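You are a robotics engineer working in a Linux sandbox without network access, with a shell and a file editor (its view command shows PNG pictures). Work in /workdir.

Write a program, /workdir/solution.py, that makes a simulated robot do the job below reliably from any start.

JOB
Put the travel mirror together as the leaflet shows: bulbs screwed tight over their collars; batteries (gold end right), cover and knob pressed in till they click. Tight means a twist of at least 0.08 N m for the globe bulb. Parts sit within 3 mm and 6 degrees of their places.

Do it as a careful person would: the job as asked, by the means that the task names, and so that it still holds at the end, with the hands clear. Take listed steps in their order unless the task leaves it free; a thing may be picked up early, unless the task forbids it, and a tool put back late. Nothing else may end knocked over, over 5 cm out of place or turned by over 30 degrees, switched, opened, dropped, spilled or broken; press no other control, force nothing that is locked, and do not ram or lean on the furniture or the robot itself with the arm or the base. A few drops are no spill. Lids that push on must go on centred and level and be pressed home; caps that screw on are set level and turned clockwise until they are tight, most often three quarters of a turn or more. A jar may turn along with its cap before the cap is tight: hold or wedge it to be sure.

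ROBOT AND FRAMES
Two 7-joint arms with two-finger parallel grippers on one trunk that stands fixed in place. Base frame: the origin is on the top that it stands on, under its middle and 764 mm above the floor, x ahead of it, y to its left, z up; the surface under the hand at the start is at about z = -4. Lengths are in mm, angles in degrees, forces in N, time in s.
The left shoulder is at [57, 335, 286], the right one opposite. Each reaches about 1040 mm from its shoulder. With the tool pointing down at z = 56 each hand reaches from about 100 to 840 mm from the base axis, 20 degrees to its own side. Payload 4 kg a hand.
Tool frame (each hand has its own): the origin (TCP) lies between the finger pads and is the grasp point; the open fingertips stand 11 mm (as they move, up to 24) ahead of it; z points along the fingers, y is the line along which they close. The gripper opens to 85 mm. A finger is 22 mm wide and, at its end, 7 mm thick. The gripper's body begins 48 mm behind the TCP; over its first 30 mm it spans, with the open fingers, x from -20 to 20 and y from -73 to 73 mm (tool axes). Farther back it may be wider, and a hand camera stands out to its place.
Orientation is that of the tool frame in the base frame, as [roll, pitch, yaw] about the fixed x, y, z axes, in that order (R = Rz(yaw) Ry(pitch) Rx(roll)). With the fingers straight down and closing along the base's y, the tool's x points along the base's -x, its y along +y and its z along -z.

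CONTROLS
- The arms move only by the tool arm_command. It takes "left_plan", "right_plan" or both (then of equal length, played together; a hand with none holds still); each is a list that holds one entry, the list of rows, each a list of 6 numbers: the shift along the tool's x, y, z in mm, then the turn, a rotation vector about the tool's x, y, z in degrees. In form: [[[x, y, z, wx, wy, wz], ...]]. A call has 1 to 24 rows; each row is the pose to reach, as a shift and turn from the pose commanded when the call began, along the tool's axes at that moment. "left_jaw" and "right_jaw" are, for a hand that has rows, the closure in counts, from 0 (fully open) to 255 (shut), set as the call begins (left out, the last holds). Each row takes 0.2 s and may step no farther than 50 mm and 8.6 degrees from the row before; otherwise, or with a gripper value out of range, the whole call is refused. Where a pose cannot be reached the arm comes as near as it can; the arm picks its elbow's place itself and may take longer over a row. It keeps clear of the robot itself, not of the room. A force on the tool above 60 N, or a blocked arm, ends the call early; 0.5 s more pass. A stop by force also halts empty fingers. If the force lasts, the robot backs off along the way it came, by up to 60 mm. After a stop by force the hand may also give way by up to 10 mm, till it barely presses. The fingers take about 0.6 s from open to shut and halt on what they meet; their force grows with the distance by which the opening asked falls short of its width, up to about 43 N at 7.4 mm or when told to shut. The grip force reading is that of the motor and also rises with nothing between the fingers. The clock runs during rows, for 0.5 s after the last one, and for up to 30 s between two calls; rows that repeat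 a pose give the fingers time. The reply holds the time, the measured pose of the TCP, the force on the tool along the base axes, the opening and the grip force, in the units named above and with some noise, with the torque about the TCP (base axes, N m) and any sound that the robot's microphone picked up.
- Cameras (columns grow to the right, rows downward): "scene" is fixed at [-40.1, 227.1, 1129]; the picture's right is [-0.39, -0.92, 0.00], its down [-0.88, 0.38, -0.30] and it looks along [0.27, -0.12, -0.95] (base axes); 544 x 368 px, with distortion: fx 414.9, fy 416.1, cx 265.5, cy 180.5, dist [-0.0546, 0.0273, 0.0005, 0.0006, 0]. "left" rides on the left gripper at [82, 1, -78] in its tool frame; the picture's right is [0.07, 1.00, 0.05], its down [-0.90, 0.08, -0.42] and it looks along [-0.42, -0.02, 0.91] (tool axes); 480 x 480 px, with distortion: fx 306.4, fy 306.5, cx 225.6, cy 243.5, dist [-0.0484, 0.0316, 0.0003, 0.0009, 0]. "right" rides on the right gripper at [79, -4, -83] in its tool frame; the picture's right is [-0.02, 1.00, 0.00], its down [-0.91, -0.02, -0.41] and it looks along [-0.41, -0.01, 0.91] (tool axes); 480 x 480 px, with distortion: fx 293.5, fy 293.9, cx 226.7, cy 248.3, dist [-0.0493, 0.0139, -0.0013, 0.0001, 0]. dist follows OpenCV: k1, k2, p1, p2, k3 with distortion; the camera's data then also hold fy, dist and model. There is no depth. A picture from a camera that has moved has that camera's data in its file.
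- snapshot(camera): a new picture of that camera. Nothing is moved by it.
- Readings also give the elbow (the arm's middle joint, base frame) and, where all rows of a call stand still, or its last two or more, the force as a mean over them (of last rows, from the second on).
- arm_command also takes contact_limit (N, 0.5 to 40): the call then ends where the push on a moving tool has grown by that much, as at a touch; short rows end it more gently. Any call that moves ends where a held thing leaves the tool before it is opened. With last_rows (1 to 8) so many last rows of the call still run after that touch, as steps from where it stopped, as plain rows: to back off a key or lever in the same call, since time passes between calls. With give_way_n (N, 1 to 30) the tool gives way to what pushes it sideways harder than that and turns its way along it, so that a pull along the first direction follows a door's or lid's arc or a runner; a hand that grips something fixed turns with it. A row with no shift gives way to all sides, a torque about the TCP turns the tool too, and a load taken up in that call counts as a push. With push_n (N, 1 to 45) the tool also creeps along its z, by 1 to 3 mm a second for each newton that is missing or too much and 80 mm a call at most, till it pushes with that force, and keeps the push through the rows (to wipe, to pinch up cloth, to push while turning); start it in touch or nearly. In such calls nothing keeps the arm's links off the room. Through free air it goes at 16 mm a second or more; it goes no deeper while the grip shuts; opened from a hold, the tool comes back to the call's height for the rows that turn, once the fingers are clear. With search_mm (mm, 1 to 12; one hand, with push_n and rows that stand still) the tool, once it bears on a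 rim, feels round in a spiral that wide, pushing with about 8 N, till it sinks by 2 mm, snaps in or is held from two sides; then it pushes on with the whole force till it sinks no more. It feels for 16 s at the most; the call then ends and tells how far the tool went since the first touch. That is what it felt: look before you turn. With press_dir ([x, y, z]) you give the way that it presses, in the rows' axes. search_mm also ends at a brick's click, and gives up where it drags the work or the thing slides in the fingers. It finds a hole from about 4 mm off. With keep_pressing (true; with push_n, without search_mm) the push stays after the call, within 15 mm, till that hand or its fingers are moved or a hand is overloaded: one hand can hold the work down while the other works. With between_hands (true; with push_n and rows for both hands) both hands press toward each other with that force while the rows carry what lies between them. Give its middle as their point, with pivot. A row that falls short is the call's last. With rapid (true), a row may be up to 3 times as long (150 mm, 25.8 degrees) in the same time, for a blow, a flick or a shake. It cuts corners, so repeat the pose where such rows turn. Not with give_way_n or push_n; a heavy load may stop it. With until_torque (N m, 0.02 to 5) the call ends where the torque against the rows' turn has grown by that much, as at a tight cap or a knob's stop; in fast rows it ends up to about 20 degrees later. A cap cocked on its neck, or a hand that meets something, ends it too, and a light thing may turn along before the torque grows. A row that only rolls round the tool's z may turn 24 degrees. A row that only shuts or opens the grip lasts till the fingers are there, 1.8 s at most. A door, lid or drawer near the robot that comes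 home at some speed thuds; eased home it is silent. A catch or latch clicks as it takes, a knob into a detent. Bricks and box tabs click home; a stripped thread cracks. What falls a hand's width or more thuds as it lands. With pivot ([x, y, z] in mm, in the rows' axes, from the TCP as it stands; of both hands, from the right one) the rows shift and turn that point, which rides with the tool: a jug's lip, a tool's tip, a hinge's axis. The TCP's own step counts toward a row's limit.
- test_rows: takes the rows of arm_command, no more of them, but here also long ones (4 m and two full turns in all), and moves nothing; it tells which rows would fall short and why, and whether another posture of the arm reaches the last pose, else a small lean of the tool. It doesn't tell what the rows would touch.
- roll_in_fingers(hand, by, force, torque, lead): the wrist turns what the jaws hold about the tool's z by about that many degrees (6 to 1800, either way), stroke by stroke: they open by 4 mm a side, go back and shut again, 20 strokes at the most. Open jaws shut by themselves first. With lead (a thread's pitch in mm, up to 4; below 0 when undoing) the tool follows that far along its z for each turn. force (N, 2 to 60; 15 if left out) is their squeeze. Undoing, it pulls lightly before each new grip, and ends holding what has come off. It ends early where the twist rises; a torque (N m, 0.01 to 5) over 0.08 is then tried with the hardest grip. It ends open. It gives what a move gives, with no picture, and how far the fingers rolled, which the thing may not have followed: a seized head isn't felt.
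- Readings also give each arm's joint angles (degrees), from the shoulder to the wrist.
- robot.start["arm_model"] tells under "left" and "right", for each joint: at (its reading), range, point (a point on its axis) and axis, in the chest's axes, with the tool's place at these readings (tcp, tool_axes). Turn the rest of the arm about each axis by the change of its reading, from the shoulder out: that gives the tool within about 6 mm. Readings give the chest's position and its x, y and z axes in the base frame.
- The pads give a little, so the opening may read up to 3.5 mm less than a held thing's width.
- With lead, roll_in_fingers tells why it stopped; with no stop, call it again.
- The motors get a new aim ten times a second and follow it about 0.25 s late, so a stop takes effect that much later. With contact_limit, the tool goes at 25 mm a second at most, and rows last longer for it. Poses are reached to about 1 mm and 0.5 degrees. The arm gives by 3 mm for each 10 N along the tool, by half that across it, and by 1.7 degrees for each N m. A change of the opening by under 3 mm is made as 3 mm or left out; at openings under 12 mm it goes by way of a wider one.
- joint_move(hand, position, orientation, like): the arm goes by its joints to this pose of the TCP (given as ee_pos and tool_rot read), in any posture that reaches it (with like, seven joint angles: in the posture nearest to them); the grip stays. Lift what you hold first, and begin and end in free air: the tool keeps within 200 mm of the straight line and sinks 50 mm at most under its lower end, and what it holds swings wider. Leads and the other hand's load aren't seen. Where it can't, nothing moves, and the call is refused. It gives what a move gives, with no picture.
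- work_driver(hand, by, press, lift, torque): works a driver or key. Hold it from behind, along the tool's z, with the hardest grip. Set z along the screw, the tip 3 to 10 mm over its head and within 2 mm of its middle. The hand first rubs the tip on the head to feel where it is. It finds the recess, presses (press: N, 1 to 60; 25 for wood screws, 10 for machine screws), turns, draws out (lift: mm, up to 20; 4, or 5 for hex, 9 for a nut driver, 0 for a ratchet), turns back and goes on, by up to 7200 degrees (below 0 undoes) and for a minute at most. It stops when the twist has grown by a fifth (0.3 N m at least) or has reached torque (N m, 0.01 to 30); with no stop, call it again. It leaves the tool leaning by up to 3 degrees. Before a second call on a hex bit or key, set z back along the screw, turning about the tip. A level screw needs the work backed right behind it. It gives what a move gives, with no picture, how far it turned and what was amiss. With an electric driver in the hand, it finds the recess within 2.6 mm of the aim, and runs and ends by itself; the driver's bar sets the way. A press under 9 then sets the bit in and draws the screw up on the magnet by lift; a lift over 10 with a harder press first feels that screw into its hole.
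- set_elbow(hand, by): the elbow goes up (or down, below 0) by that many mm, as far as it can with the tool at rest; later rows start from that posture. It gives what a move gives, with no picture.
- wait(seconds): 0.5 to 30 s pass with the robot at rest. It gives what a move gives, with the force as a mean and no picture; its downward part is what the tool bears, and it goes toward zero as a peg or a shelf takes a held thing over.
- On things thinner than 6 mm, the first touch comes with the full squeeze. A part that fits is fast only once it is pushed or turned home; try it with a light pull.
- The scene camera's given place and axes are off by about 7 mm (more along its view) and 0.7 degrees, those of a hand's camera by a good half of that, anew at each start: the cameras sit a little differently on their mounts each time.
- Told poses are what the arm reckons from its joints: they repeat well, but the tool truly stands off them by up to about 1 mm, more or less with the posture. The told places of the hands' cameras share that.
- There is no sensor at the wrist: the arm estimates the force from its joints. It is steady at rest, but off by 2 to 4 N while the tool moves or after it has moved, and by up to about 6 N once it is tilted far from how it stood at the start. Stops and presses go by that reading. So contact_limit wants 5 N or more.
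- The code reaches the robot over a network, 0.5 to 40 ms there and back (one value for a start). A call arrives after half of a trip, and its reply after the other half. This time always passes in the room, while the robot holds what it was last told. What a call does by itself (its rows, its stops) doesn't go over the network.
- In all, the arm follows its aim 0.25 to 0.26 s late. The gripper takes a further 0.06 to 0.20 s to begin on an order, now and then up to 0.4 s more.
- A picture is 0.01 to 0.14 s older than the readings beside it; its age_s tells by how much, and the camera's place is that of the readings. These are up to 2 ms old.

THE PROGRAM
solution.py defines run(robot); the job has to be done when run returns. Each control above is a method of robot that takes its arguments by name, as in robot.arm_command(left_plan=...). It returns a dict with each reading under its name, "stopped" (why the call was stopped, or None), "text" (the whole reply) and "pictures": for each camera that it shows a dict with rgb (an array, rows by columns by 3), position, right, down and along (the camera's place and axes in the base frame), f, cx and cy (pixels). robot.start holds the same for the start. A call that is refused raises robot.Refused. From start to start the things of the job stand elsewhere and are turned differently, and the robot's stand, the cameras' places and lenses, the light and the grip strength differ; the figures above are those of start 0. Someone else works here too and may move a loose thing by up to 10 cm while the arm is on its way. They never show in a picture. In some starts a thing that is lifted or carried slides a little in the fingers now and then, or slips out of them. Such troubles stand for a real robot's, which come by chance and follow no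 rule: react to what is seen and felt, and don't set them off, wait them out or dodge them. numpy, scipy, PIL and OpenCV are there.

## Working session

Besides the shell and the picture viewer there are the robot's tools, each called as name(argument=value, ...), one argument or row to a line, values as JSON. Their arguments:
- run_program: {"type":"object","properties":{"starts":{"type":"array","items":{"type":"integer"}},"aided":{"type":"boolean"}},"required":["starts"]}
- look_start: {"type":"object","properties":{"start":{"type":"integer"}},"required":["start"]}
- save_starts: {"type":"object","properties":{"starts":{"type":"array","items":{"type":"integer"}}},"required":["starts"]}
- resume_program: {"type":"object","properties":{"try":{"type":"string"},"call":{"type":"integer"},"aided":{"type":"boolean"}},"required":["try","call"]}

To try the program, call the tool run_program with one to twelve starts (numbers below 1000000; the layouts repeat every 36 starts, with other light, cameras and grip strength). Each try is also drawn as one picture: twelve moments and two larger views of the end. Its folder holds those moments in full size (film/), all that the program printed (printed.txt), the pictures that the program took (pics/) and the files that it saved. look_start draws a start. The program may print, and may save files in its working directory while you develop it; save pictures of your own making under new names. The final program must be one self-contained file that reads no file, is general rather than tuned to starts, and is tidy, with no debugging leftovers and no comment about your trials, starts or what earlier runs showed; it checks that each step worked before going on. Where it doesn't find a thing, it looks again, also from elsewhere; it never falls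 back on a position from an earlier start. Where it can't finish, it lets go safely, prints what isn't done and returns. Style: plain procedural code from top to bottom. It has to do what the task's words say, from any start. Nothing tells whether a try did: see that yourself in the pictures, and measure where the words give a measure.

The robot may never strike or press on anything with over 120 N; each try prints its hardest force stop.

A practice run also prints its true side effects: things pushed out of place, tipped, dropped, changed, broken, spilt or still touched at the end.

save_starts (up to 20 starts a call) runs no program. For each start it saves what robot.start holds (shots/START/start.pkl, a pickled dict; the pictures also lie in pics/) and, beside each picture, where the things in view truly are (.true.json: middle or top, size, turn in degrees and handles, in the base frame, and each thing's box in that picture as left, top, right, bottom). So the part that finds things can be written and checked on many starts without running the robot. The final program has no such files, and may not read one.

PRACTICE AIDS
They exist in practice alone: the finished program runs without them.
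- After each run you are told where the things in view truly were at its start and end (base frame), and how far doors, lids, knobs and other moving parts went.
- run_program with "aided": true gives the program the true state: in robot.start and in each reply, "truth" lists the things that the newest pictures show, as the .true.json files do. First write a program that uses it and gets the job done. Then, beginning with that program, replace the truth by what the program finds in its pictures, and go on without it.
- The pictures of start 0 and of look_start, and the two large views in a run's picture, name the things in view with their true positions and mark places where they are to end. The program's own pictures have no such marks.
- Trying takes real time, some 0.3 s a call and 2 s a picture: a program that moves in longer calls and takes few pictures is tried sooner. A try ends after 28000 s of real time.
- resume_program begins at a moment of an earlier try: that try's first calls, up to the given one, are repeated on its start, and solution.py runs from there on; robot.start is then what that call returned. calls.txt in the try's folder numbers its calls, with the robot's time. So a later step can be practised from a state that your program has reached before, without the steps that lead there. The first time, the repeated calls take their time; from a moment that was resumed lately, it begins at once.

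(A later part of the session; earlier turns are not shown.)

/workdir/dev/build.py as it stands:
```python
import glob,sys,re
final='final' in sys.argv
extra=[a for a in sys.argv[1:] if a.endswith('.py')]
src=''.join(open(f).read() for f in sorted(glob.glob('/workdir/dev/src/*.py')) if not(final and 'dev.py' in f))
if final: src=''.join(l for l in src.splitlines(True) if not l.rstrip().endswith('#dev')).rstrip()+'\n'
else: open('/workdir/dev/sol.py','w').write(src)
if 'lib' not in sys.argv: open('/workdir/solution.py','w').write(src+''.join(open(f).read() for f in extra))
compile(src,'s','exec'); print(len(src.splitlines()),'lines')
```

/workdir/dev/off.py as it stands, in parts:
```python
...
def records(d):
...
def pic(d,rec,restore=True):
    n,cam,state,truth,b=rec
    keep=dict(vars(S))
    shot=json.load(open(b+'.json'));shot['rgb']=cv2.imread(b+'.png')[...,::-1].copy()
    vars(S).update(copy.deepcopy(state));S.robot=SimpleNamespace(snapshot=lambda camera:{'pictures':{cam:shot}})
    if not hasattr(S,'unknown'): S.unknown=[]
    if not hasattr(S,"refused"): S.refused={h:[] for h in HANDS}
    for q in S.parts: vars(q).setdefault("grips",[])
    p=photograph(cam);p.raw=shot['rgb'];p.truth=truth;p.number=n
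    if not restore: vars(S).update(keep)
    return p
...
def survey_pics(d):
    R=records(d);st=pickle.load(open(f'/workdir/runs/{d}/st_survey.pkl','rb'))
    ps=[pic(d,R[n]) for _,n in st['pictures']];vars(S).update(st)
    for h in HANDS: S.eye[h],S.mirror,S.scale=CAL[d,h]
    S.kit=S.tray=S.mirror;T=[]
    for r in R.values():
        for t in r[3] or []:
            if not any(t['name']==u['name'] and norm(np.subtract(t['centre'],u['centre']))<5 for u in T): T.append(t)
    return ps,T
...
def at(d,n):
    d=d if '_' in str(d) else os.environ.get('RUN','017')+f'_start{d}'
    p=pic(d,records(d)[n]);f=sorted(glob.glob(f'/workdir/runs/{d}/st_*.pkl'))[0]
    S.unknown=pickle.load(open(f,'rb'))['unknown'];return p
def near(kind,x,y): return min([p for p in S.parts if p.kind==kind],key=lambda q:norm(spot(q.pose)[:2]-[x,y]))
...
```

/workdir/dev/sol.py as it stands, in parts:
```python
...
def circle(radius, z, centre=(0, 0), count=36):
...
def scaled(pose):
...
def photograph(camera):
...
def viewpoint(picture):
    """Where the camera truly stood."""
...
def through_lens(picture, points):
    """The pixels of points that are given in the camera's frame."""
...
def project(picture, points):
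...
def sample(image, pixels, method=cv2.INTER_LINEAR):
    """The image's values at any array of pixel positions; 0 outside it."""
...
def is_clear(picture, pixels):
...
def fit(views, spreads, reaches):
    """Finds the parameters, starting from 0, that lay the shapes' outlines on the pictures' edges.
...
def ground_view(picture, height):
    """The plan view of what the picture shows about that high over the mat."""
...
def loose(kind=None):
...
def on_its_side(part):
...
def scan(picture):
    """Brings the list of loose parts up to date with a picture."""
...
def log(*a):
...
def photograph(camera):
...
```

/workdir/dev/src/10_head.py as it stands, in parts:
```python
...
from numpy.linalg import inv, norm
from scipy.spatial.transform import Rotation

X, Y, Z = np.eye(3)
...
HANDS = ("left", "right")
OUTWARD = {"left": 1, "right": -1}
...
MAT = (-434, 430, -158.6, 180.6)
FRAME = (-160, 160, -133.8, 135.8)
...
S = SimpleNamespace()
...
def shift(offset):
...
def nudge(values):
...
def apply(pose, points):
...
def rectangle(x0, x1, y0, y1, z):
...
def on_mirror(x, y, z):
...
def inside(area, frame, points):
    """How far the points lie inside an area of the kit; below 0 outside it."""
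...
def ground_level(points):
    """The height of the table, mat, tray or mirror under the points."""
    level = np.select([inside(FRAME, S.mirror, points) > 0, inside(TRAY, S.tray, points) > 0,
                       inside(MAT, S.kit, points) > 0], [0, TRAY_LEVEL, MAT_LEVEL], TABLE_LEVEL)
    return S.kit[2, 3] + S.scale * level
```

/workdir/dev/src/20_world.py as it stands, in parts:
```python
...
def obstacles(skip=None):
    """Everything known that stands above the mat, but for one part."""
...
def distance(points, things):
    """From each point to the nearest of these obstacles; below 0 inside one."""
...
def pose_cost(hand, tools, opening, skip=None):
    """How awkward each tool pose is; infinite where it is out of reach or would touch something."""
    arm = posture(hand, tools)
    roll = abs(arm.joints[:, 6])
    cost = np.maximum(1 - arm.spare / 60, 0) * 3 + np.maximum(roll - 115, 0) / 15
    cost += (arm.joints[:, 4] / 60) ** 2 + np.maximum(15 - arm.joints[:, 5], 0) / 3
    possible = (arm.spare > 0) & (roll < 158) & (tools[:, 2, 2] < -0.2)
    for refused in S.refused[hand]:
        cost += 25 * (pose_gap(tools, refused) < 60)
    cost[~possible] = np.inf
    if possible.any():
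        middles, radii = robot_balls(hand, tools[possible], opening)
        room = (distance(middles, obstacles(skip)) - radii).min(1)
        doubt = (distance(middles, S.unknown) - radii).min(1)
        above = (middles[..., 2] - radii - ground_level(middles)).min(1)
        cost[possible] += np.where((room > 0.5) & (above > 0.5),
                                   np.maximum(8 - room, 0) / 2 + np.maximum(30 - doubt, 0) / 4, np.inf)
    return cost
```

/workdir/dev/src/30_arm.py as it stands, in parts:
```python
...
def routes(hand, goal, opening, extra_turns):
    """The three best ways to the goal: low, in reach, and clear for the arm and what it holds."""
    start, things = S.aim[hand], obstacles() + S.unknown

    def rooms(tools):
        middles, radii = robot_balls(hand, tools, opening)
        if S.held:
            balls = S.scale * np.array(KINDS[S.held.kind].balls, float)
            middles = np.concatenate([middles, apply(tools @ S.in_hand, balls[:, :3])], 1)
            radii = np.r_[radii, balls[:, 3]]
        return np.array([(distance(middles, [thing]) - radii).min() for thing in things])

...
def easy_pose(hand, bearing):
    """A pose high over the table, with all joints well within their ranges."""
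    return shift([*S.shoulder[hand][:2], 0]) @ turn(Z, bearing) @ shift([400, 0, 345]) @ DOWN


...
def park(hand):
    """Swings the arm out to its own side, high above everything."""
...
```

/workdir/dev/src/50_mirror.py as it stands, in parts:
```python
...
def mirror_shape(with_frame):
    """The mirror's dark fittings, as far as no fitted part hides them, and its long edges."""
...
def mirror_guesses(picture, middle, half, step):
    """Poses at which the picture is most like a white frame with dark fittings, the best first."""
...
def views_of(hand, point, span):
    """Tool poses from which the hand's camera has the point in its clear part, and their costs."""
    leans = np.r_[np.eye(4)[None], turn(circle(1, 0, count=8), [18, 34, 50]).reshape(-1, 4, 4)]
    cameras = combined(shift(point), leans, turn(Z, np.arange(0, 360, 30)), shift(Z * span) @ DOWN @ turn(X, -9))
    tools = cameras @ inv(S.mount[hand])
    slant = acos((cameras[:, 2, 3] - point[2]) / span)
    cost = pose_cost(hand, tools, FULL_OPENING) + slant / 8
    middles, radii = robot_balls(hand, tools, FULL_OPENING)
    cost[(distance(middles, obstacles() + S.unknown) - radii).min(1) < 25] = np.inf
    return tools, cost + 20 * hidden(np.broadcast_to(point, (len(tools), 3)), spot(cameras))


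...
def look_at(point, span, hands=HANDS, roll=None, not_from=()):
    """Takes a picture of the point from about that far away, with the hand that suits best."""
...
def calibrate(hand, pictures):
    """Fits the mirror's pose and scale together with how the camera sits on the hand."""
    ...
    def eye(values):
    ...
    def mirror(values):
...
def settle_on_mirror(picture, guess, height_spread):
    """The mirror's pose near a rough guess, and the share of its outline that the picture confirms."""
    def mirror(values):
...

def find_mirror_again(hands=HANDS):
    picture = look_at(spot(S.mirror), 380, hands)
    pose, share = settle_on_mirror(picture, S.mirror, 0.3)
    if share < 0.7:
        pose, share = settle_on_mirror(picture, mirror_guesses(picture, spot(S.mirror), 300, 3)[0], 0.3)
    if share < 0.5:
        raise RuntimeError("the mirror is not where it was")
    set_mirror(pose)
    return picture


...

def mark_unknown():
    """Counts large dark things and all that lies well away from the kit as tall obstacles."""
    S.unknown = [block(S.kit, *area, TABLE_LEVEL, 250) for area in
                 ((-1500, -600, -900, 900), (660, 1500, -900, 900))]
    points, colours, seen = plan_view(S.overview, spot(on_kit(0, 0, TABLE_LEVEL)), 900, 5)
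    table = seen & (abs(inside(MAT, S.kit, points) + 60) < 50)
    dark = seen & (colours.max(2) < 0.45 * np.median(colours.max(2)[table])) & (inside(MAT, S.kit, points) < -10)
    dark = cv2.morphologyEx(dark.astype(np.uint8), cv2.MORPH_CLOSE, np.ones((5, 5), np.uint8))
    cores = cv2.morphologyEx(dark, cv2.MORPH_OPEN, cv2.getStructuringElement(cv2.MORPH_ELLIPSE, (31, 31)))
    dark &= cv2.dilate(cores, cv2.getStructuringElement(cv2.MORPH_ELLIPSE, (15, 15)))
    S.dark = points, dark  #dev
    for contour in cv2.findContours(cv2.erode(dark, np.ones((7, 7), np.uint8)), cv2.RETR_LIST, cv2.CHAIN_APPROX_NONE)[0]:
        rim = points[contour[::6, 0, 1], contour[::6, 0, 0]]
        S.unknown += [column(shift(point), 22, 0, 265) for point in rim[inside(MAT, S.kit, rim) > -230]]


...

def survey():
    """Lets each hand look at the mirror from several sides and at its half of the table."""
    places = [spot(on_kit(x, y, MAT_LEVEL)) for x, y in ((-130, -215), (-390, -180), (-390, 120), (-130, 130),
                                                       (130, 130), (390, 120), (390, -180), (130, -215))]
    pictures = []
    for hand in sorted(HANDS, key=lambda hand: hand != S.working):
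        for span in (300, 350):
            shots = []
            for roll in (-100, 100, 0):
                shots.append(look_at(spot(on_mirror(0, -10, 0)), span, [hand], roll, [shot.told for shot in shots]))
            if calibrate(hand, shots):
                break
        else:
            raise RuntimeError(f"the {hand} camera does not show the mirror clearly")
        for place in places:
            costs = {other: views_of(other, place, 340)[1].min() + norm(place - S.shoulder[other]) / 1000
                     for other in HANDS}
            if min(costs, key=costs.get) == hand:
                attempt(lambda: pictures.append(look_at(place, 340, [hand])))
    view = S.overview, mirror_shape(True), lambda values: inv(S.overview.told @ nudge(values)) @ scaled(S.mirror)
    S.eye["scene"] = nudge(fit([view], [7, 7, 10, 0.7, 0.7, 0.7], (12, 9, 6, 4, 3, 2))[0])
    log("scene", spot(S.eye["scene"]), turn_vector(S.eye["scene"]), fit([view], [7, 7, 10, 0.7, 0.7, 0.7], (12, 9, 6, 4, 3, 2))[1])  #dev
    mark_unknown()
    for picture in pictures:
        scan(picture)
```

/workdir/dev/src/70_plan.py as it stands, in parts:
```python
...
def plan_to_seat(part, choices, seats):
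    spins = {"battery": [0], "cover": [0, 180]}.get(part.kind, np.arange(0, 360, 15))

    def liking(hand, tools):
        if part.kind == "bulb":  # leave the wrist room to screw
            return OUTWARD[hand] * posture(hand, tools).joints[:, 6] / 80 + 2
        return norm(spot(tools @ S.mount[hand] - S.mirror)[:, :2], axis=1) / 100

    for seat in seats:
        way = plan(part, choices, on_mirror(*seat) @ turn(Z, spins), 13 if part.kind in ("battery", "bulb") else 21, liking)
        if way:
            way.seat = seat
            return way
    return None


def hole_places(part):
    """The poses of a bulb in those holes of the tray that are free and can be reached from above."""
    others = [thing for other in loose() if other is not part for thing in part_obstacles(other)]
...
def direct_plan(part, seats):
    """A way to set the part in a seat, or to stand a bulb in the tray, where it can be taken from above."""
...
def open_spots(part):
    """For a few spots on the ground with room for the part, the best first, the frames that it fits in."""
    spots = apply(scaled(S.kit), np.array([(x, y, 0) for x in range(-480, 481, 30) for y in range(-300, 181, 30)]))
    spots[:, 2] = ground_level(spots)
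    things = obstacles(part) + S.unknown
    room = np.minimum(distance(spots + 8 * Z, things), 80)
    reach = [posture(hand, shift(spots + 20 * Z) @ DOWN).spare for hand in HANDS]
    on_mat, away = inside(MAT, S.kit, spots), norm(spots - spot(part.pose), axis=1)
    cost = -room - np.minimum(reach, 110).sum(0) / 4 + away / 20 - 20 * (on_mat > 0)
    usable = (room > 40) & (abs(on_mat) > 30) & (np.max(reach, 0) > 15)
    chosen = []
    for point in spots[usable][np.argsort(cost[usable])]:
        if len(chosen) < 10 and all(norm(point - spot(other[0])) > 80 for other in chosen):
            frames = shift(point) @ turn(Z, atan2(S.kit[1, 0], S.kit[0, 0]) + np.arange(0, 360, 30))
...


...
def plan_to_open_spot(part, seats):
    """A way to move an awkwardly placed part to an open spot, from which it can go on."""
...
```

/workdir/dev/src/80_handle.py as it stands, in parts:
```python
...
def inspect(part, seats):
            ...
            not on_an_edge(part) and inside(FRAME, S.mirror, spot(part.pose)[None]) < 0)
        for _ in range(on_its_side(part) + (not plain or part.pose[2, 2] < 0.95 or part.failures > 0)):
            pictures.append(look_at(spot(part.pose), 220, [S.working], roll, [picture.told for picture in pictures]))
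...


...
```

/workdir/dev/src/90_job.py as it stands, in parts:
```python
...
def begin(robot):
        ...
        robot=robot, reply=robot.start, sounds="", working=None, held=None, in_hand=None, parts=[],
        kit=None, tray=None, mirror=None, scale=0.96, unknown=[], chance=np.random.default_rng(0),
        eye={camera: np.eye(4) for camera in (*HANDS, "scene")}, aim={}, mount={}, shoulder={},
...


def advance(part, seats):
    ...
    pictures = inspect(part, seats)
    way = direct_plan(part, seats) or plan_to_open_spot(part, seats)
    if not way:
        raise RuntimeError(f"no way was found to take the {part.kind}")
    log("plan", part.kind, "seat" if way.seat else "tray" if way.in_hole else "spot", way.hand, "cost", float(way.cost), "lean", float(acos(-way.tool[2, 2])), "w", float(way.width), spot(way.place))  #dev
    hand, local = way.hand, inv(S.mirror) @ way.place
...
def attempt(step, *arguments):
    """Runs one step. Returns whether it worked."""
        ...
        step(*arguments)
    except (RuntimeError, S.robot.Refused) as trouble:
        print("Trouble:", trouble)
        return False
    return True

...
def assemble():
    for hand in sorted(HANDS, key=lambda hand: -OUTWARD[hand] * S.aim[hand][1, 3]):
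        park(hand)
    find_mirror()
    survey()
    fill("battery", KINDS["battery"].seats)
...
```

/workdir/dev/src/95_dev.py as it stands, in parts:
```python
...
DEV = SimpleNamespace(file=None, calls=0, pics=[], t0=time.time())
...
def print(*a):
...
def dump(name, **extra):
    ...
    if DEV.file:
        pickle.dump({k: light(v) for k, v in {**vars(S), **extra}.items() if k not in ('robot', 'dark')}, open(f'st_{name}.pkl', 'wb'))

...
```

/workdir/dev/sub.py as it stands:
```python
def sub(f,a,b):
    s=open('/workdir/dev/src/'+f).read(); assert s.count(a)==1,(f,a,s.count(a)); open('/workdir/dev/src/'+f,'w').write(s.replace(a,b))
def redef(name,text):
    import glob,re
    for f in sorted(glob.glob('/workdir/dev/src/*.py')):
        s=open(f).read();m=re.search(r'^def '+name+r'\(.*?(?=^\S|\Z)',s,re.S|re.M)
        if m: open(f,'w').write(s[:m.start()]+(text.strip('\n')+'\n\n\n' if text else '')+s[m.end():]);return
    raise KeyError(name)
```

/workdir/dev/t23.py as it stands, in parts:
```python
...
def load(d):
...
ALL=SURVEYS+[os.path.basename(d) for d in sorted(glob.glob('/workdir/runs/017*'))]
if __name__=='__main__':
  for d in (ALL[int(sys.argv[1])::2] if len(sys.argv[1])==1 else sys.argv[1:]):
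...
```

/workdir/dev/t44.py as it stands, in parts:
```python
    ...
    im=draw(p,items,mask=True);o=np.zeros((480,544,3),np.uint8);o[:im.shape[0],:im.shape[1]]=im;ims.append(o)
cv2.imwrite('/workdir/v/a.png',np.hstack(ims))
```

```bash
cd /workdir/dev; export OMP_NUM_THREADS=1; python3 - <<'EOF'
from sub import *
sub('10_head.py','from scipy.spatial.transform import Rotation\n','from scipy.interpolate import RegularGridInterpolator\nfrom scipy.ndimage import distance_transform_edt\nfrom scipy.spatial.transform import Rotation\n')
sub('80_handle.py','range(on_its_side(part) + (not plain or part.pose[2, 2] < 0.95 or part.failures > 0))','range(2 if on_its_side(part) else int(not plain or part.pose[2, 2] < 0.95 or part.failures > 0))')
redef('mark_unknown','''
def map_space(pictures):
    """Counts the space beside the mat's ends as taken by tall things, unless light table shows behind it."""
    cell = 12
    axes = [np.arange(low, high, cell) for low, high in ((-300, 1100), (-1100, 1100), (0, 420))]
    cells = np.stack(np.meshgrid(*axes, indexing="ij"), -1).astype(float)
    taken = cells[..., 2] < 280
    if S.kit is not None:
        x, y, z = np.moveaxis(apply(inv(scaled(S.kit)), cells), -1, 0)
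        taken = (abs(x) > 350) & (y > MAT[2]) & (z < 235)
    for picture in pictures:
        points, colours, seen = ground_view(picture, 0)
        table = np.median(colours[seen & (inside(MAT, S.kit, points) > -90)].max(1))
        dark = (picture.rgb.max(2) < 0.66 * table).astype(np.uint8)
        for operation, size in ((cv2.MORPH_CLOSE, 15), (cv2.MORPH_OPEN, 7)):
            dark = cv2.morphologyEx(dark, operation, np.ones((size, size), np.uint8))
        _, labels, stats, _ = cv2.connectedComponentsWithStats(dark)
        light = picture.clear * ((labels == 0) | (stats[labels, cv2.CC_STAT_AREA] < 2000))
        local = apply(inv(viewpoint(picture)), cells[taken])
        margin = sample(cv2.distanceTransform(light, cv2.DIST_L2, 5), through_lens(picture, local))
        taken[taken] = margin * local[:, 2] / picture.focal[0] < cell / 2
    room = cell * (distance_transform_edt(~taken) - distance_transform_edt(taken) + taken)
    S.unknown = RegularGridInterpolator(axes, room, bounds_error=False, fill_value=100)
''')
redef('find_mirror','''
def find_mirror(x, y):
    """Looks down on that place from high above, and then straight at what seems to be the mirror."""
    guess = shift([x, y, 26])
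    for span, half in ((490, 420), (430, 150)):
        picture = look_at(spot(guess), span)
        guess = mirror_guesses(picture, spot(guess), half, 3)[0]
    pose, share = settle_on_mirror(picture, guess, 10)
    if share < 0.5 or is_clear(picture, project(picture, apply(scaled(pose), rectangle(*FRAME, 0)))).mean() < 0.7:
        raise RuntimeError("the mirror is not there")
    S.kit = S.tray = S.mirror = pose
''')
redef('survey','''
def survey():
    """Lets each hand look at the mirror from several sides and at its half of the table."""
    def pictures_by(hand, places, span):
        found = []
        for place in (spot(on_kit(x, y, MAT_LEVEL)) for x, y in places):
            if hand == min(HANDS, key=lambda other: views_of(other, place, span)[1].min()
                           + norm(place - S.shoulder[other]) / 1000):
                attempt(lambda: found.append(look_at(place, span, [hand])))
        return found

    high, low = [], []
    map_space([])
    for hand in sorted(HANDS, key=lambda hand: hand != S.working):
        for span in (300, 350):
            shots = []
            for roll in (-100, 100, 0):
                shots.append(look_at(spot(on_mirror(0, -10, 0)), span, [hand], roll, [shot.told for shot in shots]))
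            if calibrate(hand, shots):
                break
        else:
            raise RuntimeError(f"the {hand} camera does not show the mirror clearly")
        high += pictures_by(hand, [(-480, -50), (-480, 220), (470, 260), (540, 90), (470, -70)], 460)
        map_space(high + low)
        low += pictures_by(hand, [(-390, 120), (-390, -180), (-130, -215), (-130, 130),
                                  (390, -180), (390, 120), (130, 130), (130, -215)], 340)
    map_space(high + low)
    log("space", [picture.number for picture in high + low])  #dev
    view = S.overview, mirror_shape(True), lambda values: inv(S.overview.told @ nudge(values)) @ scaled(S.mirror)
    S.eye["scene"] = nudge(fit([view], [7, 7, 10, 0.7, 0.7, 0.7], (12, 9, 6, 4, 3, 2))[0])
    for picture in low:
        scan(picture)
''')
sub('90_job.py','''    for hand in sorted(HANDS, key=lambda hand: -OUTWARD[hand] * S.aim[hand][1, 3]):
        park(hand)
    find_mirror()
''','''    map_space([])
    for hand in sorted(HANDS, key=lambda hand: -OUTWARD[hand] * S.aim[hand][1, 3]):
        park(hand)
    S.overview = photograph("scene")
    if not any(attempt(find_mirror, x, y) for x in (380, 600) for y in (-40, 280, -350)):
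        raise RuntimeError("the mirror was not found")
''')
sub('90_job.py','unknown=[]','unknown=None')
sub('20_world.py','doubt = (distance(middles, S.unknown) - radii).min(1)','doubt = (S.unknown(middles) - radii).min(1)')
sub('20_world.py','np.maximum(8 - room, 0) / 2 + np.maximum(30 - doubt, 0) / 4, np.inf)','np.maximum(8 - room, 0) / 2 + np.interp(doubt, [-200, -10, 5, 25], [150, 40, 6, 0]), np.inf)')
sub('20_world.py','np.maximum(15 - arm.joints[:, 5], 0) / 3\n','np.maximum(15 - arm.joints[:, 5], 0) / 3 + np.clip(3 - arm.joints[:, 1] / 4, 0, 3)\n')
sub('30_arm.py','start, things = S.aim[hand], obstacles() + S.unknown','start, things = S.aim[hand], obstacles()')
sub('30_arm.py','        return np.array([(distance(middles, [thing]) - radii).min() for thing in things])','        gaps = [S.unknown(middles) - 10] + [distance(middles, [thing]) for thing in things]\n        return (gaps - radii).min((1, 2))')
sub('30_arm.py','shift([400, 0, 345])','shift([440, 0, 345])')
sub('50_mirror.py','cost[(distance(middles, obstacles() + S.unknown) - radii).min(1) < 25] = np.inf','cost[(np.minimum(distance(middles, obstacles()), S.unknown(middles)) - radii).min(1) < 25] = np.inf')
sub('70_plan.py','''    things = obstacles(part) + S.unknown
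    room = np.minimum(distance(spots + 8 * Z, things), 80)''','''    things = obstacles(part)
    room = np.min([distance(spots + 8 * Z, things), S.unknown(spots + 20 * Z), S.unknown(spots + 150 * Z) - 30], 0).clip(0, 80)''')
EOF
grep -n "S.unknown" src/*.py | cut -c1-150; python3 build.py lib
```

```text
src/20_world.py:129:        doubt = (S.unknown(middles) - radii).min(1)
src/30_arm.py:108:        gaps = [S.unknown(middles) - 10] + [distance(middles, [thing]) for thing in things]
src/50_mirror.py:58:    cost[(np.minimum(distance(middles, obstacles()), S.unknown(middles)) - radii).min(1) < 25] = np.inf
src/50_mirror.py:213:    S.unknown = RegularGridInterpolator(axes, room, bounds_error=False, fill_value=100)
src/70_plan.py:128:    room = np.min([distance(spots + 8 * Z, things), S.unknown(spots + 20 * Z), S.unknown(spots + 150 * Z) - 30], 0).clip(0, 80)
1945 lines
```

```bash
cd /workdir/dev; export OMP_NUM_THREADS=1; python3 - <<'EOF'
from sub import *
redef('survey','''
def measure_mirror():
    """Lets each hand look at the mirror from several sides, and sets all cameras right by it."""
    for hand in sorted(HANDS, key=lambda hand: hand != S.working):
        for span in (300, 350, 270):
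            shots = []
            for roll in (-100, 100, 0):
                shots.append(look_at(spot(on_mirror(0, -10, 0)), span, [hand], roll, [shot.told for shot in shots]))
            if calibrate(hand, shots):
                break
        else:
            raise RuntimeError(f"the {hand} camera does not show the mirror clearly")
    view = S.overview, mirror_shape(True), lambda values: inv(S.overview.told @ nudge(values)) @ scaled(S.mirror)
    S.eye["scene"] = nudge(fit([view], [7, 7, 10, 0.7, 0.7, 0.7], (12, 9, 6, 4, 3, 2))[0])


def survey():
    """Looks over each half of the mat: from high up for tall things, then closer for the parts."""
    def look_over(pictures, side, places, span):
        for x, y in places:
            attempt(lambda: pictures.append(look_at(spot(on_kit(side * x, y, MAT_LEVEL)), span)))
        map_space(high + low)

    high, low = [], []
    for side in sorted((-1, 1), key=lambda side: norm(spot(on_kit(side, 0, 0)) - S.shoulder[S.working])):
        look_over(high, side, [(470, -70), (540, 90), (470, 260)], 460)
        look_over(low, side, [(390, 120), (390, -180), (130, -215), (130, 130)], 340)
    dump("survey", pictures=high + low, space=S.unknown)  #dev
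    for picture in low:
        scan(picture)
''')
sub('90_job.py','''        raise RuntimeError("the mirror was not found")
''','''        raise RuntimeError("the mirror was not found")
    map_space([])
    measure_mirror()
''')
sub('95_dev.py',"if k not in ('robot', 'dark')","if k not in ('robot', 'unknown')")
sub('90_job.py','''    way = direct_plan(part, seats) or plan_to_open_spot(part, seats)
    if not way:
        raise RuntimeError(f"no way was found to take the {part.kind}")
''','''    way = best_plan(part, seats)
''')
sub('70_plan.py','''                if way:
                    return way
    return None


def best_tool''','''                if way:
                    way.cost += costs.min() + 4
                    return way
    return None


def best_plan(part, seats):
    way = direct_plan(part, seats)
    ways = [way] if way and way.cost < 22 else list(filter(None, [way, plan_to_open_spot(part, seats)]))
    if not ways:
        raise RuntimeError(f"no way was found to take the {part.kind}")
    return min(ways, key=lambda way: way.cost)


def best_tool''')
s=open('off.py').read()
s=s.replace("if not hasattr(S,'unknown'): S.unknown=[]","if not callable(getattr(S,'unknown',0)): space(d)")
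s=s.replace("""f=sorted(glob.glob(f'/workdir/runs/{d}/st_*.pkl'))[0]
    S.unknown=pickle.load(open(f,'rb'))['unknown'];return p""","""space(d);return p
def space(d):
    f=f'/workdir/runs/{d}/st_survey.pkl'
    S.unknown=(os.path.exists(f) and pickle.load(open(f,'rb')).get('space')) or (lambda p:100+0*p[...,0])""")
open('off.py','w').write(s)
EOF
python3 build.py; python3 names.py | grep -v "unused local"; cat > t45.py <<'EOF'
from off import *
def topview(d):
    room=S.unknown;t=np.arange(-800,800,5.);u=np.arange(420,-330,-5.)
    P=apply(S.kit,(t[None,:,None]*X+u[:,None,None]*Y).reshape(-1,3)).reshape(len(u),len(t),3)
    H=np.zeros(P.shape[:2])
    for z in range(12,280,12): P[...,2]=z;H[room(P)<3]=z
    im=cv2.applyColorMap(H.clip(0,255).astype(np.uint8),cv2.COLORMAP_JET);im[H==0]=40
    px=lambda q:(int((q[0]+800)/5),int((420-q[1])/5))
    cv2.rectangle(im,px(S.scale*np.array(MAT)[[0,2]]),px(S.scale*np.array(MAT)[[1,3]]),(255,255,255))
    for p in loose(): cv2.circle(im,px(spot(inv(S.kit)@p.pose)),2,(255,255,255),-1)
    for h in HANDS: cv2.circle(im,px(apply(inv(S.kit),S.shoulder[h][None])[0]),10,(255,255,255))
    cv2.putText(im,d[9:],(140,14),0,.5,(255,255,255));return im
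if __name__=='__main__':
  ims=[]
  for d in sys.argv[1:]:
    f=f'/workdir/runs/{d}/st_survey.pkl'
    if os.path.exists(f):
        st=pickle.load(open(f,'rb'));R=records(d);pic(d,R[min(n for n in R if n>st['pictures'][-1][1])]);S.unknown=st['space']
    else:
        R=records(d);ps=[pic(d,R[n]) for n in R if 22<n<68];pic(d,R[min(n for n in R if n>68)]);t0=time.time();map_space(ps);print(time.time()-t0)
    ims.append(topview(d))
  ims+=[0*ims[0]]*(-len(ims)%3)
  cv2.imwrite('/workdir/v/a.png',np.vstack([np.hstack(ims[i:i+3]) for i in range(0,len(ims),3)]))
EOF
python3 t45.py 018_start7 018_start8
```

```text
1952 lines
unused {'copy'}
S. ['aim', 'chance', 'eye', 'held', 'in_hand', 'kit', 'mirror', 'mount', 'overview', 'parts', 'poor_views', 'refused', 'reply', 'robot', 'scale', 'shoulder', 'sounds', 'tray', 'unknown', 'working']
long [332, 343, 441, 712, 854, 885, 1276, 1302, 1357, 1389, 1423, 1442, 1509, 1814, 1895, 1906, 1909, 1944, 1945, 1946, 1947, 1948]
0.42641282081604004
0.4296300411224365
```

View /workdir/v/a.png

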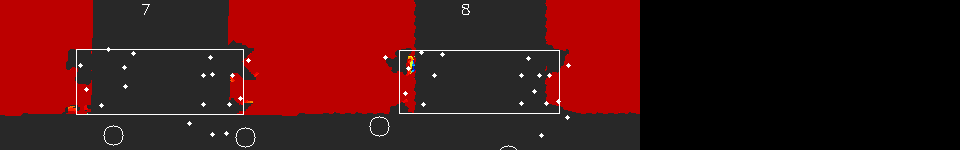

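run_program(
  starts=[42,7,8,61],
  aided=true,
)

```text
start 42: the program crashed; ended at 19 s after 7 calls; force stops 0; side effects: none; picture: runs/019_start42/film.png
truly, at the start (base frame, mm): travel mirror middle [306.0, 41.0, 18.0], turned -93.0 degrees; chrome collar middle [258.0, -168.0, 7.0], turned -93.0 degrees; chrome collar middle [254.0, -232.0, 7.0], turned -93.0 degrees; chrome collar middle [251.0, -296.0, 7.0], turned -93.0 degrees; chrome collar middle [197.0, -367.0, 4.0], turned 102.0 degrees; chrome collar middle [190.0, -229.0, 7.0], turned -93.0 degrees; globe bulb middle [495.0, 225.0, 21.0], turned -18.0 degrees; globe bulb middle [631.0, 311.0, 7.0], turned -69.0 degrees; globe bulb middle [403.0, 203.0, 17.0], turned -91.0 degrees; globe bulb middle [479.0, 418.0, 19.0], turned 57.0 degrees; globe bulb middle [331.0, 214.0, 18.0], turned -107.0 degrees; globe bulb middle [395.0, 390.0, 18.0], turned 77.0 degrees; battery middle [337.0, -172.0, 6.0], turned -3.0 degrees; battery middle [335.0, -219.0, 6.0], turned 177.0 degrees; battery middle [379.0, -401.0, -2.0], turned -127.0 degrees; battery middle [330.0, -312.0, 6.0], turned -3.0 degrees
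truly, at the end (base frame, mm): travel mirror middle [306.0, 41.0, 18.0], turned -93.0 degrees; chrome collar middle [258.0, -168.0, 7.0], turned -93.0 degrees; chrome collar middle [254.0, -232.0, 7.0], turned -93.0 degrees; chrome collar middle [251.0, -296.0, 7.0], turned -93.0 degrees; chrome collar middle [197.0, -367.0, 4.0], turned 102.0 degrees; chrome collar middle [190.0, -229.0, 7.0], turned -93.0 degrees; globe bulb middle [495.0, 225.0, 21.0], turned -18.0 degrees; globe bulb middle [631.0, 311.0, 7.0], turned -69.0 degrees; globe bulb middle [403.0, 203.0, 17.0], turned -91.0 degrees; globe bulb middle [479.0, 418.0, 19.0], turned 57.0 degrees; globe bulb middle [331.0, 214.0, 18.0], turned -107.0 degrees; globe bulb middle [395.0, 390.0, 18.0], turned 77.0 degrees; battery middle [337.0, -172.0, 6.0], turned -3.0 degrees; battery middle [335.0, -219.0, 6.0], turned 177.0 degrees; battery middle [330.0, -312.0, 6.0], turned -3.0 degrees; battery cover middle [218.0, 332.0, 9.0], turned -93.0 degrees
alues to unpack (expected 2, got 0)

During handling of the above exception, another exception occurred:

Traceback (most recent call last):
  File "solution.py", line 1868, in run
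    attempt(assemble)
    ~~~~~~~^^^^^^^^^^
  File "solution.py", line 1786, in attempt
    step(*arguments)
    ~~~~^^^^^^^^^^^^
  File "solution.py", line 1844, in assemble
    if not any(attempt(find_mirror, x, y) for x in (380, 600) for y in (-40, 280, -350)):
           ~~~^^^^^^^^^^^^^^^^^^^^^^^^^^^^^^^^^^^^^^^^^^^^^^^^^^^^^^^^^^^^^^^^^^^^^^^^^^
  File "solution.py", line 1844, in <genexpr>
    if not any(attempt(find_mirror, x, y) for x in (380, 600) for y in (-40, 280, -350)):
               ~~~~~~~^^^^^^^^^^^^^^^^^^^
  File "solution.py", line 1786, in attempt
    step(*arguments)
    ~~~~^^^^^^^^^^^^
  File "solution.py", line 919, in find_mirror
    picture = look_at(spot(guess), span)
  File "solution.py", line 772, in look_at
    tools, cost = views_of(hand, point, span)
                  ~~~~~~~~^^^^^^^^^^^^^^^^^^^
  File "solution.py", line 755, in views_of
    cost = pose_cost(hand, tools, FULL_OPENING) + slant / 8
           ~~~~~~~~~^^^^^^^^^^^^^^^^^^^^^^^^^^^
  File "solution.py", line 341, in pose_cost
    above = (middles[..., 2] - radii - ground_level(middles)).min(1)
                                       ~~~~~~~~~~~~^^^^^^^^^
  File "solution.py", line 157, in ground_level
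    level = np.select([inside(FRAME, S.mirror, points) > 0, inside(TRAY, S.tray, points) > 0,
                       ~~~~~~^^^^^^^^^^^^^^^^^^^^^^^^^
  File "solution.py", line 151, in inside
    x, y = np.moveaxis(apply(inv(frame), points)[..., :2] / S.scale, -1, 0)
                             ~~~^^^^^^^
numpy.linalg.LinAlgError: 0-dimensional array given. Array must be at least two-dimensional

start 7: the program crashed; ended at 18 s after 7 calls; force stops 0; side effects: none; picture: runs/019_start7/film.png
truly, at the start (base frame, mm): travel mirror middle [323.0, 100.0, 22.0], turned -89.0 degrees; chrome collar middle [128.0, -50.0, 2.0], turned 49.0 degrees; chrome collar middle [82.0, -237.0, 2.0], turned 56.0 degrees; chrome collar middle [255.0, -299.0, 11.0], turned -59.0 degrees; chrome collar middle [222.0, -118.0, 11.0], turned -89.0 degrees; chrome collar middle [76.0, -166.0, 2.0], turned 36.0 degrees; chrome collar middle [225.0, -249.0, 11.0], turned -89.0 degrees; globe bulb middle [416.0, 502.0, 23.0], turned 98.0 degrees; globe bulb middle [483.0, 354.0, 23.0], turned 139.0 degrees; globe bulb middle [394.0, 286.0, 19.0], turned 171.0 degrees; globe bulb middle [480.0, 238.0, 23.0], turned 94.0 degrees; globe bulb middle [300.0, 279.0, 23.0], turned -127.0 degrees; globe bulb middle [282.0, 464.0, 19.0], turned 146.0 degrees; battery middle [370.0, -115.0, 10.0], turned 1.0 degrees; battery middle [370.0, -163.0, 10.0], turned -179.0 degrees; battery middle [446.0, -340.0, 1.0], turned 179.0 degrees
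truly, at the end (base frame, mm): travel mirror middle [323.0, 100.0, 22.0], turned -89.0 degrees; chrome collar middle [128.0, -50.0, 2.0], turned 49.0 degrees; chrome collar middle [82.0, -237.0, 2.0], turned 56.0 degrees; chrome collar middle [255.0, -299.0, 11.0], turned -59.0 degrees; chrome collar middle [222.0, -118.0, 11.0], turned -89.0 degrees; chrome collar middle [76.0, -166.0, 2.0], turned 36.0 degrees; chrome collar middle [225.0, -249.0, 11.0], turned -89.0 degrees; globe bulb middle [416.0, 502.0, 23.0], turned 98.0 degrees; globe bulb middle [483.0, 354.0, 23.0], turned 139.0 degrees; globe bulb middle [394.0, 286.0, 19.0], turned 171.0 degrees; globe bulb middle [480.0, 238.0, 23.0], turned 94.0 degrees; globe bulb middle [300.0, 279.0, 23.0], turned -127.0 degrees; globe bulb middle [282.0, 464.0, 19.0], turned 146.0 degrees; battery middle [370.0, -115.0, 10.0], turned 1.0 degrees; battery middle [370.0, -163.0, 10.0], turned -179.0 degrees; battery middle [446.0, -340.0, 1.0], turned 179.0 degrees
alues to unpack (expected 2, got 0)

During handling of the above exception, another exception occurred:

Traceback (most recent call last):
  File "solution.py", line 1868, in run
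    attempt(assemble)
    ~~~~~~~^^^^^^^^^^
  File "solution.py", line 1786, in attempt
    step(*arguments)
    ~~~~^^^^^^^^^^^^
  File "solution.py", line 1844, in assemble
    if not any(attempt(find_mirror, x, y) for x in (380, 600) for y in (-40, 280, -350)):
           ~~~^^^^^^^^^^^^^^^^^^^^^^^^^^^^^^^^^^^^^^^^^^^^^^^^^^^^^^^^^^^^^^^^^^^^^^^^^^
  File "solution.py", line 1844, in <genexpr>
    if not any(attempt(find_mirror, x, y) for x in (380, 600) for y in (-40, 280, -350)):
               ~~~~~~~^^^^^^^^^^^^^^^^^^^
  File "solution.py", line 1786, in attempt
    step(*arguments)
    ~~~~^^^^^^^^^^^^
  File "solution.py", line 919, in find_mirror
    picture = look_at(spot(guess), span)
  File "solution.py", line 772, in look_at
    tools, cost = views_of(hand, point, span)
                  ~~~~~~~~^^^^^^^^^^^^^^^^^^^
  File "solution.py", line 755, in views_of
    cost = pose_cost(hand, tools, FULL_OPENING) + slant / 8
           ~~~~~~~~~^^^^^^^^^^^^^^^^^^^^^^^^^^^
  File "solution.py", line 341, in pose_cost
    above = (middles[..., 2] - radii - ground_level(middles)).min(1)
                                       ~~~~~~~~~~~~^^^^^^^^^
  File "solution.py", line 157, in ground_level
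    level = np.select([inside(FRAME, S.mirror, points) > 0, inside(TRAY, S.tray, points) > 0,
                       ~~~~~~^^^^^^^^^^^^^^^^^^^^^^^^^
  File "solution.py", line 151, in inside
    x, y = np.moveaxis(apply(inv(frame), points)[..., :2] / S.scale, -1, 0)
                             ~~~^^^^^^^
numpy.linalg.LinAlgError: 0-dimensional array given. Array must be at least two-dimensional

start 8: the program crashed; ended at 17 s after 7 calls; force stops 0; side effects: none; picture: runs/019_start8/film.png
truly, at the start (base frame, mm): travel mirror middle [376.0, -111.0, 24.0], turned -77.0 degrees; chrome collar middle [310.0, -577.0, 6.0], turned 92.0 degrees; chrome collar middle [401.0, -384.0, 14.0], turned -77.0 degrees; chrome collar middle [193.0, -469.0, 6.0], turned -175.0 degrees; chrome collar middle [326.0, -337.0, 14.0], turned -77.0 degrees; chrome collar middle [378.0, -515.0, 14.0], turned 97.0 degrees; chrome collar middle [354.0, -459.0, 14.0], turned -77.0 degrees; globe bulb middle [400.0, 384.0, 14.0], turned -102.0 degrees; globe bulb middle [465.0, 217.0, 24.0], turned 6.0 degrees; globe bulb middle [366.0, 119.0, 35.0], turned -77.0 degrees; globe bulb middle [482.0, 110.0, 25.0], turned 179.0 degrees; globe bulb middle [372.0, 263.0, 25.0], turned 6.0 degrees; globe bulb middle [256.0, 244.0, 24.0], turned -84.0 degrees; battery middle [464.0, -304.0, 13.0], turned 13.0 degrees; battery middle [564.0, -522.0, 5.0], turned -126.0 degrees; battery middle [484.0, -394.0, 13.0], turned -167.0 degrees
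truly, at the end (base frame, mm): travel mirror middle [376.0, -111.0, 24.0], turned -77.0 degrees; chrome collar middle [310.0, -577.0, 6.0], turned 92.0 degrees; chrome collar middle [401.0, -384.0, 14.0], turned -77.0 degrees; chrome collar middle [193.0, -469.0, 6.0], turned -175.0 degrees; chrome collar middle [326.0, -337.0, 14.0], turned -77.0 degrees; chrome collar middle [378.0, -515.0, 14.0], turned 97.0 degrees; chrome collar middle [354.0, -459.0, 14.0], turned -77.0 degrees; globe bulb middle [400.0, 384.0, 14.0], turned -102.0 degrees; globe bulb middle [465.0, 217.0, 24.0], turned 6.0 degrees; globe bulb middle [366.0, 119.0, 35.0], turned -77.0 degrees; globe bulb middle [482.0, 110.0, 25.0], turned 179.0 degrees; globe bulb middle [372.0, 263.0, 25.0], turned 6.0 degrees; globe bulb middle [256.0, 244.0, 24.0], turned -84.0 degrees; battery middle [464.0, -304.0, 13.0], turned 13.0 degrees; battery middle [564.0, -522.0, 5.0], turned -126.0 degrees; battery middle [484.0, -394.0, 13.0], turned -167.0 degrees
alues to unpack (expected 2, got 0)

During handling of the above exception, another exception occurred:

Traceback (most recent call last):
  File "solution.py", line 1868, in run
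    attempt(assemble)
    ~~~~~~~^^^^^^^^^^
  File "solution.py", line 1786, in attempt
    step(*arguments)
    ~~~~^^^^^^^^^^^^
  File "solution.py", line 1844, in assemble
    if not any(attempt(find_mirror, x, y) for x in (380, 600) for y in (-40, 280, -350)):
           ~~~^^^^^^^^^^^^^^^^^^^^^^^^^^^^^^^^^^^^^^^^^^^^^^^^^^^^^^^^^^^^^^^^^^^^^^^^^^
  File "solution.py", line 1844, in <genexpr>
    if not any(attempt(find_mirror, x, y) for x in (380, 600) for y in (-40, 280, -350)):
               ~~~~~~~^^^^^^^^^^^^^^^^^^^
  File "solution.py", line 1786, in attempt
    step(*arguments)
    ~~~~^^^^^^^^^^^^
  File "solution.py", line 919, in find_mirror
    picture = look_at(spot(guess), span)
  File "solution.py", line 772, in look_at
    tools, cost = views_of(hand, point, span)
                  ~~~~~~~~^^^^^^^^^^^^^^^^^^^
  File "solution.py", line 755, in views_of
    cost = pose_cost(hand, tools, FULL_OPENING) + slant / 8
           ~~~~~~~~~^^^^^^^^^^^^^^^^^^^^^^^^^^^
  File "solution.py", line 341, in pose_cost
    above = (middles[..., 2] - radii - ground_level(middles)).min(1)
                                       ~~~~~~~~~~~~^^^^^^^^^
  File "solution.py", line 157, in ground_level
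    level = np.select([inside(FRAME, S.mirror, points) > 0, inside(TRAY, S.tray, points) > 0,
                       ~~~~~~^^^^^^^^^^^^^^^^^^^^^^^^^
  File "solution.py", line 151, in inside
    x, y = np.moveaxis(apply(inv(frame), points)[..., :2] / S.scale, -1, 0)
                             ~~~^^^^^^^
numpy.linalg.LinAlgError: 0-dimensional array given. Array must be at least two-dimensional

start 61: the program crashed; ended at 17 s after 7 calls; force stops 0; side effects: none; picture: runs/019_start61/film.png
truly, at the start (base frame, mm): travel mirror middle [439.0, -1.0, 22.0], turned 129.0 degrees; chrome collar middle [493.0, 268.0, 2.0], turned -86.0 degrees; chrome collar middle [289.0, 244.0, 11.0], turned 129.0 degrees; chrome collar middle [247.0, 296.0, 11.0], turned 129.0 degrees; chrome collar middle [177.0, 365.0, 2.0], turned -4.0 degrees; chrome collar middle [403.0, 378.0, 2.0], turned 45.0 degrees; chrome collar middle [377.0, 449.0, 2.0], turned 33.0 degrees; globe bulb middle [500.0, -259.0, 34.0], turned 80.0 degrees; globe bulb middle [488.0, -331.0, 22.0], turned 165.0 degrees; globe bulb middle [663.0, -298.0, 19.0], turned 34.0 degrees; globe bulb middle [714.0, -302.0, 23.0], turned -110.0 degrees; globe bulb middle [613.0, -166.0, 34.0], turned -62.0 degrees; globe bulb middle [544.0, -388.0, 23.0], turned 147.0 degrees; battery middle [267.0, 140.0, 10.0], turned -141.0 degrees; battery middle [237.0, 178.0, 10.0], turned 39.0 degrees; battery middle [206.0, 215.0, 10.0], turned 39.0 degrees
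truly, at the end (base frame, mm): travel mirror middle [439.0, -1.0, 22.0], turned 129.0 degrees; chrome collar middle [493.0, 268.0, 2.0], turned -86.0 degrees; chrome collar middle [289.0, 244.0, 11.0], turned 129.0 degrees; chrome collar middle [247.0, 296.0, 11.0], turned 129.0 degrees; chrome collar middle [177.0, 365.0, 2.0], turned -4.0 degrees; chrome collar middle [403.0, 378.0, 2.0], turned 45.0 degrees; chrome collar middle [377.0, 449.0, 2.0], turned 33.0 degrees; globe bulb middle [500.0, -259.0, 34.0], turned 80.0 degrees; globe bulb middle [488.0, -331.0, 22.0], turned 165.0 degrees; globe bulb middle [663.0, -298.0, 19.0], turned 34.0 degrees; globe bulb middle [714.0, -302.0, 23.0], turned -110.0 degrees; globe bulb middle [613.0, -166.0, 34.0], turned -62.0 degrees; globe bulb middle [544.0, -388.0, 23.0], turned 147.0 degrees; battery middle [267.0, 140.0, 10.0], turned -141.0 degrees; battery middle [237.0, 178.0, 10.0], turned 39.0 degrees; battery middle [206.0, 215.0, 10.0], turned 39.0 degrees
alues to unpack (expected 2, got 0)

During handling of the above exception, another exception occurred:

Traceback (most recent call last):
  File "solution.py", line 1868, in run
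    attempt(assemble)
    ~~~~~~~^^^^^^^^^^
  File "solution.py", line 1786, in attempt
    step(*arguments)
    ~~~~^^^^^^^^^^^^
  File "solution.py", line 1844, in assemble
    if not any(attempt(find_mirror, x, y) for x in (380, 600) for y in (-40, 280, -350)):
           ~~~^^^^^^^^^^^^^^^^^^^^^^^^^^^^^^^^^^^^^^^^^^^^^^^^^^^^^^^^^^^^^^^^^^^^^^^^^^
  File "solution.py", line 1844, in <genexpr>
    if not any(attempt(find_mirror, x, y) for x in (380, 600) for y in (-40, 280, -350)):
               ~~~~~~~^^^^^^^^^^^^^^^^^^^
  File "solution.py", line 1786, in attempt
    step(*arguments)
    ~~~~^^^^^^^^^^^^
  File "solution.py", line 919, in find_mirror
    picture = look_at(spot(guess), span)
  File "solution.py", line 772, in look_at
    tools, cost = views_of(hand, point, span)
                  ~~~~~~~~^^^^^^^^^^^^^^^^^^^
  File "solution.py", line 755, in views_of
    cost = pose_cost(hand, tools, FULL_OPENING) + slant / 8
           ~~~~~~~~~^^^^^^^^^^^^^^^^^^^^^^^^^^^
  File "solution.py", line 341, in pose_cost
    above = (middles[..., 2] - radii - ground_level(middles)).min(1)
                                       ~~~~~~~~~~~~^^^^^^^^^
  File "solution.py", line 157, in ground_level
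    level = np.select([inside(FRAME, S.mirror, points) > 0, inside(TRAY, S.tray, points) > 0,
                       ~~~~~~^^^^^^^^^^^^^^^^^^^^^^^^^
  File "solution.py", line 151, in inside
    x, y = np.moveaxis(apply(inv(frame), points)[..., :2] / S.scale, -1, 0)
                             ~~~^^^^^^^
numpy.linalg.LinAlgError: 0-dimensional array given. Array must be at least two-dimensional
```

```bash
cd /workdir/dev; export OMP_NUM_THREADS=1; python3 - <<'EOF'
from sub import *
sub('10_head.py','''under the points."""
''','''under the points."""
    if S.kit is None:
        return 0 * points[..., 2]
''')
sub('90_job.py','''    except (RuntimeError, S.robot.Refused) as trouble:
        print("Trouble:", trouble)
''','''    except Exception as trouble:
        print("Trouble:", trouble)
        crashed(trouble)  #dev
''')
open('src/95_dev.py','a').write('''

def crashed(e):
    import traceback
    if not isinstance(e, (RuntimeError, S.robot.Refused)):
        log('CRASH', ' | '.join(f'{f.name}:{f.lineno} {f.line}' for f in traceback.extract_tb(e.__traceback__)[1:]), repr(e))
        DEV.crashes = getattr(DEV, 'crashes', 0) + 1
        __import__('builtins').print('CRASH', repr(e)[:100])
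        if DEV.crashes > 2: raise SystemExit
''')
EOF
python3 build.py
```

```text
1964 lines
```

run_program(
  starts=[7],
  aided=true,
)

```text
start 7: the program ran to its end; ended at 1516 s after 919 calls; force stops 0; side effects: none; picture: runs/020_start7/film.png
truly, at the start (base frame, mm): travel mirror middle [323.0, 100.0, 22.0], turned -89.0 degrees; chrome collar middle [128.0, -50.0, 2.0], turned 49.0 degrees; chrome collar middle [82.0, -237.0, 2.0], turned 56.0 degrees; chrome collar middle [255.0, -299.0, 11.0], turned -59.0 degrees; chrome collar middle [222.0, -118.0, 11.0], turned -89.0 degrees; chrome collar middle [76.0, -166.0, 2.0], turned 36.0 degrees; chrome collar middle [225.0, -249.0, 11.0], turned -89.0 degrees; globe bulb middle [416.0, 502.0, 23.0], turned 98.0 degrees; globe bulb middle [483.0, 354.0, 23.0], turned 139.0 degrees; globe bulb middle [394.0, 286.0, 19.0], turned 171.0 degrees; globe bulb middle [480.0, 238.0, 23.0], turned 94.0 degrees; globe bulb middle [300.0, 279.0, 23.0], turned -127.0 degrees; globe bulb middle [282.0, 464.0, 19.0], turned 146.0 degrees; battery middle [370.0, -115.0, 10.0], turned 1.0 degrees; battery middle [370.0, -163.0, 10.0], turned -179.0 degrees; battery middle [446.0, -340.0, 1.0], turned 179.0 degrees
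truly, at the end (base frame, mm): travel mirror middle [323.0, 101.0, 22.0], turned -89.0 degrees; chrome collar middle [415.0, 224.0, 32.0], turned -108.0 degrees; chrome collar middle [350.0, 223.0, 32.0], turned 31.0 degrees; chrome collar middle [355.0, -19.0, 32.0], turned 31.0 degrees; chrome collar middle [289.0, -20.0, 32.0], turned 94.0 degrees; chrome collar middle [420.0, -19.0, 32.0], turned -1.0 degrees; globe bulb middle [284.0, 222.0, 53.0], turned 66.0 degrees; globe bulb middle [420.0, -18.0, 53.0], turned 82.0 degrees; globe bulb middle [350.0, 223.0, 53.0], turned 135.0 degrees; globe bulb middle [354.0, -19.0, 53.0], turned -49.0 degrees; globe bulb middle [289.0, -21.0, 53.0], turned 26.0 degrees; globe bulb middle [415.0, 225.0, 53.0], turned -37.0 degrees; battery middle [218.0, 210.0, 31.0], turned -90.0 degrees; battery middle [219.0, 154.0, 32.0], turned -88.0 degrees; battery middle [220.0, 99.0, 31.0], turned -89.0 degrees; battery middle [221.0, 43.0, 32.0], turned -89.0 degrees
Not done: 1 x cover.
```

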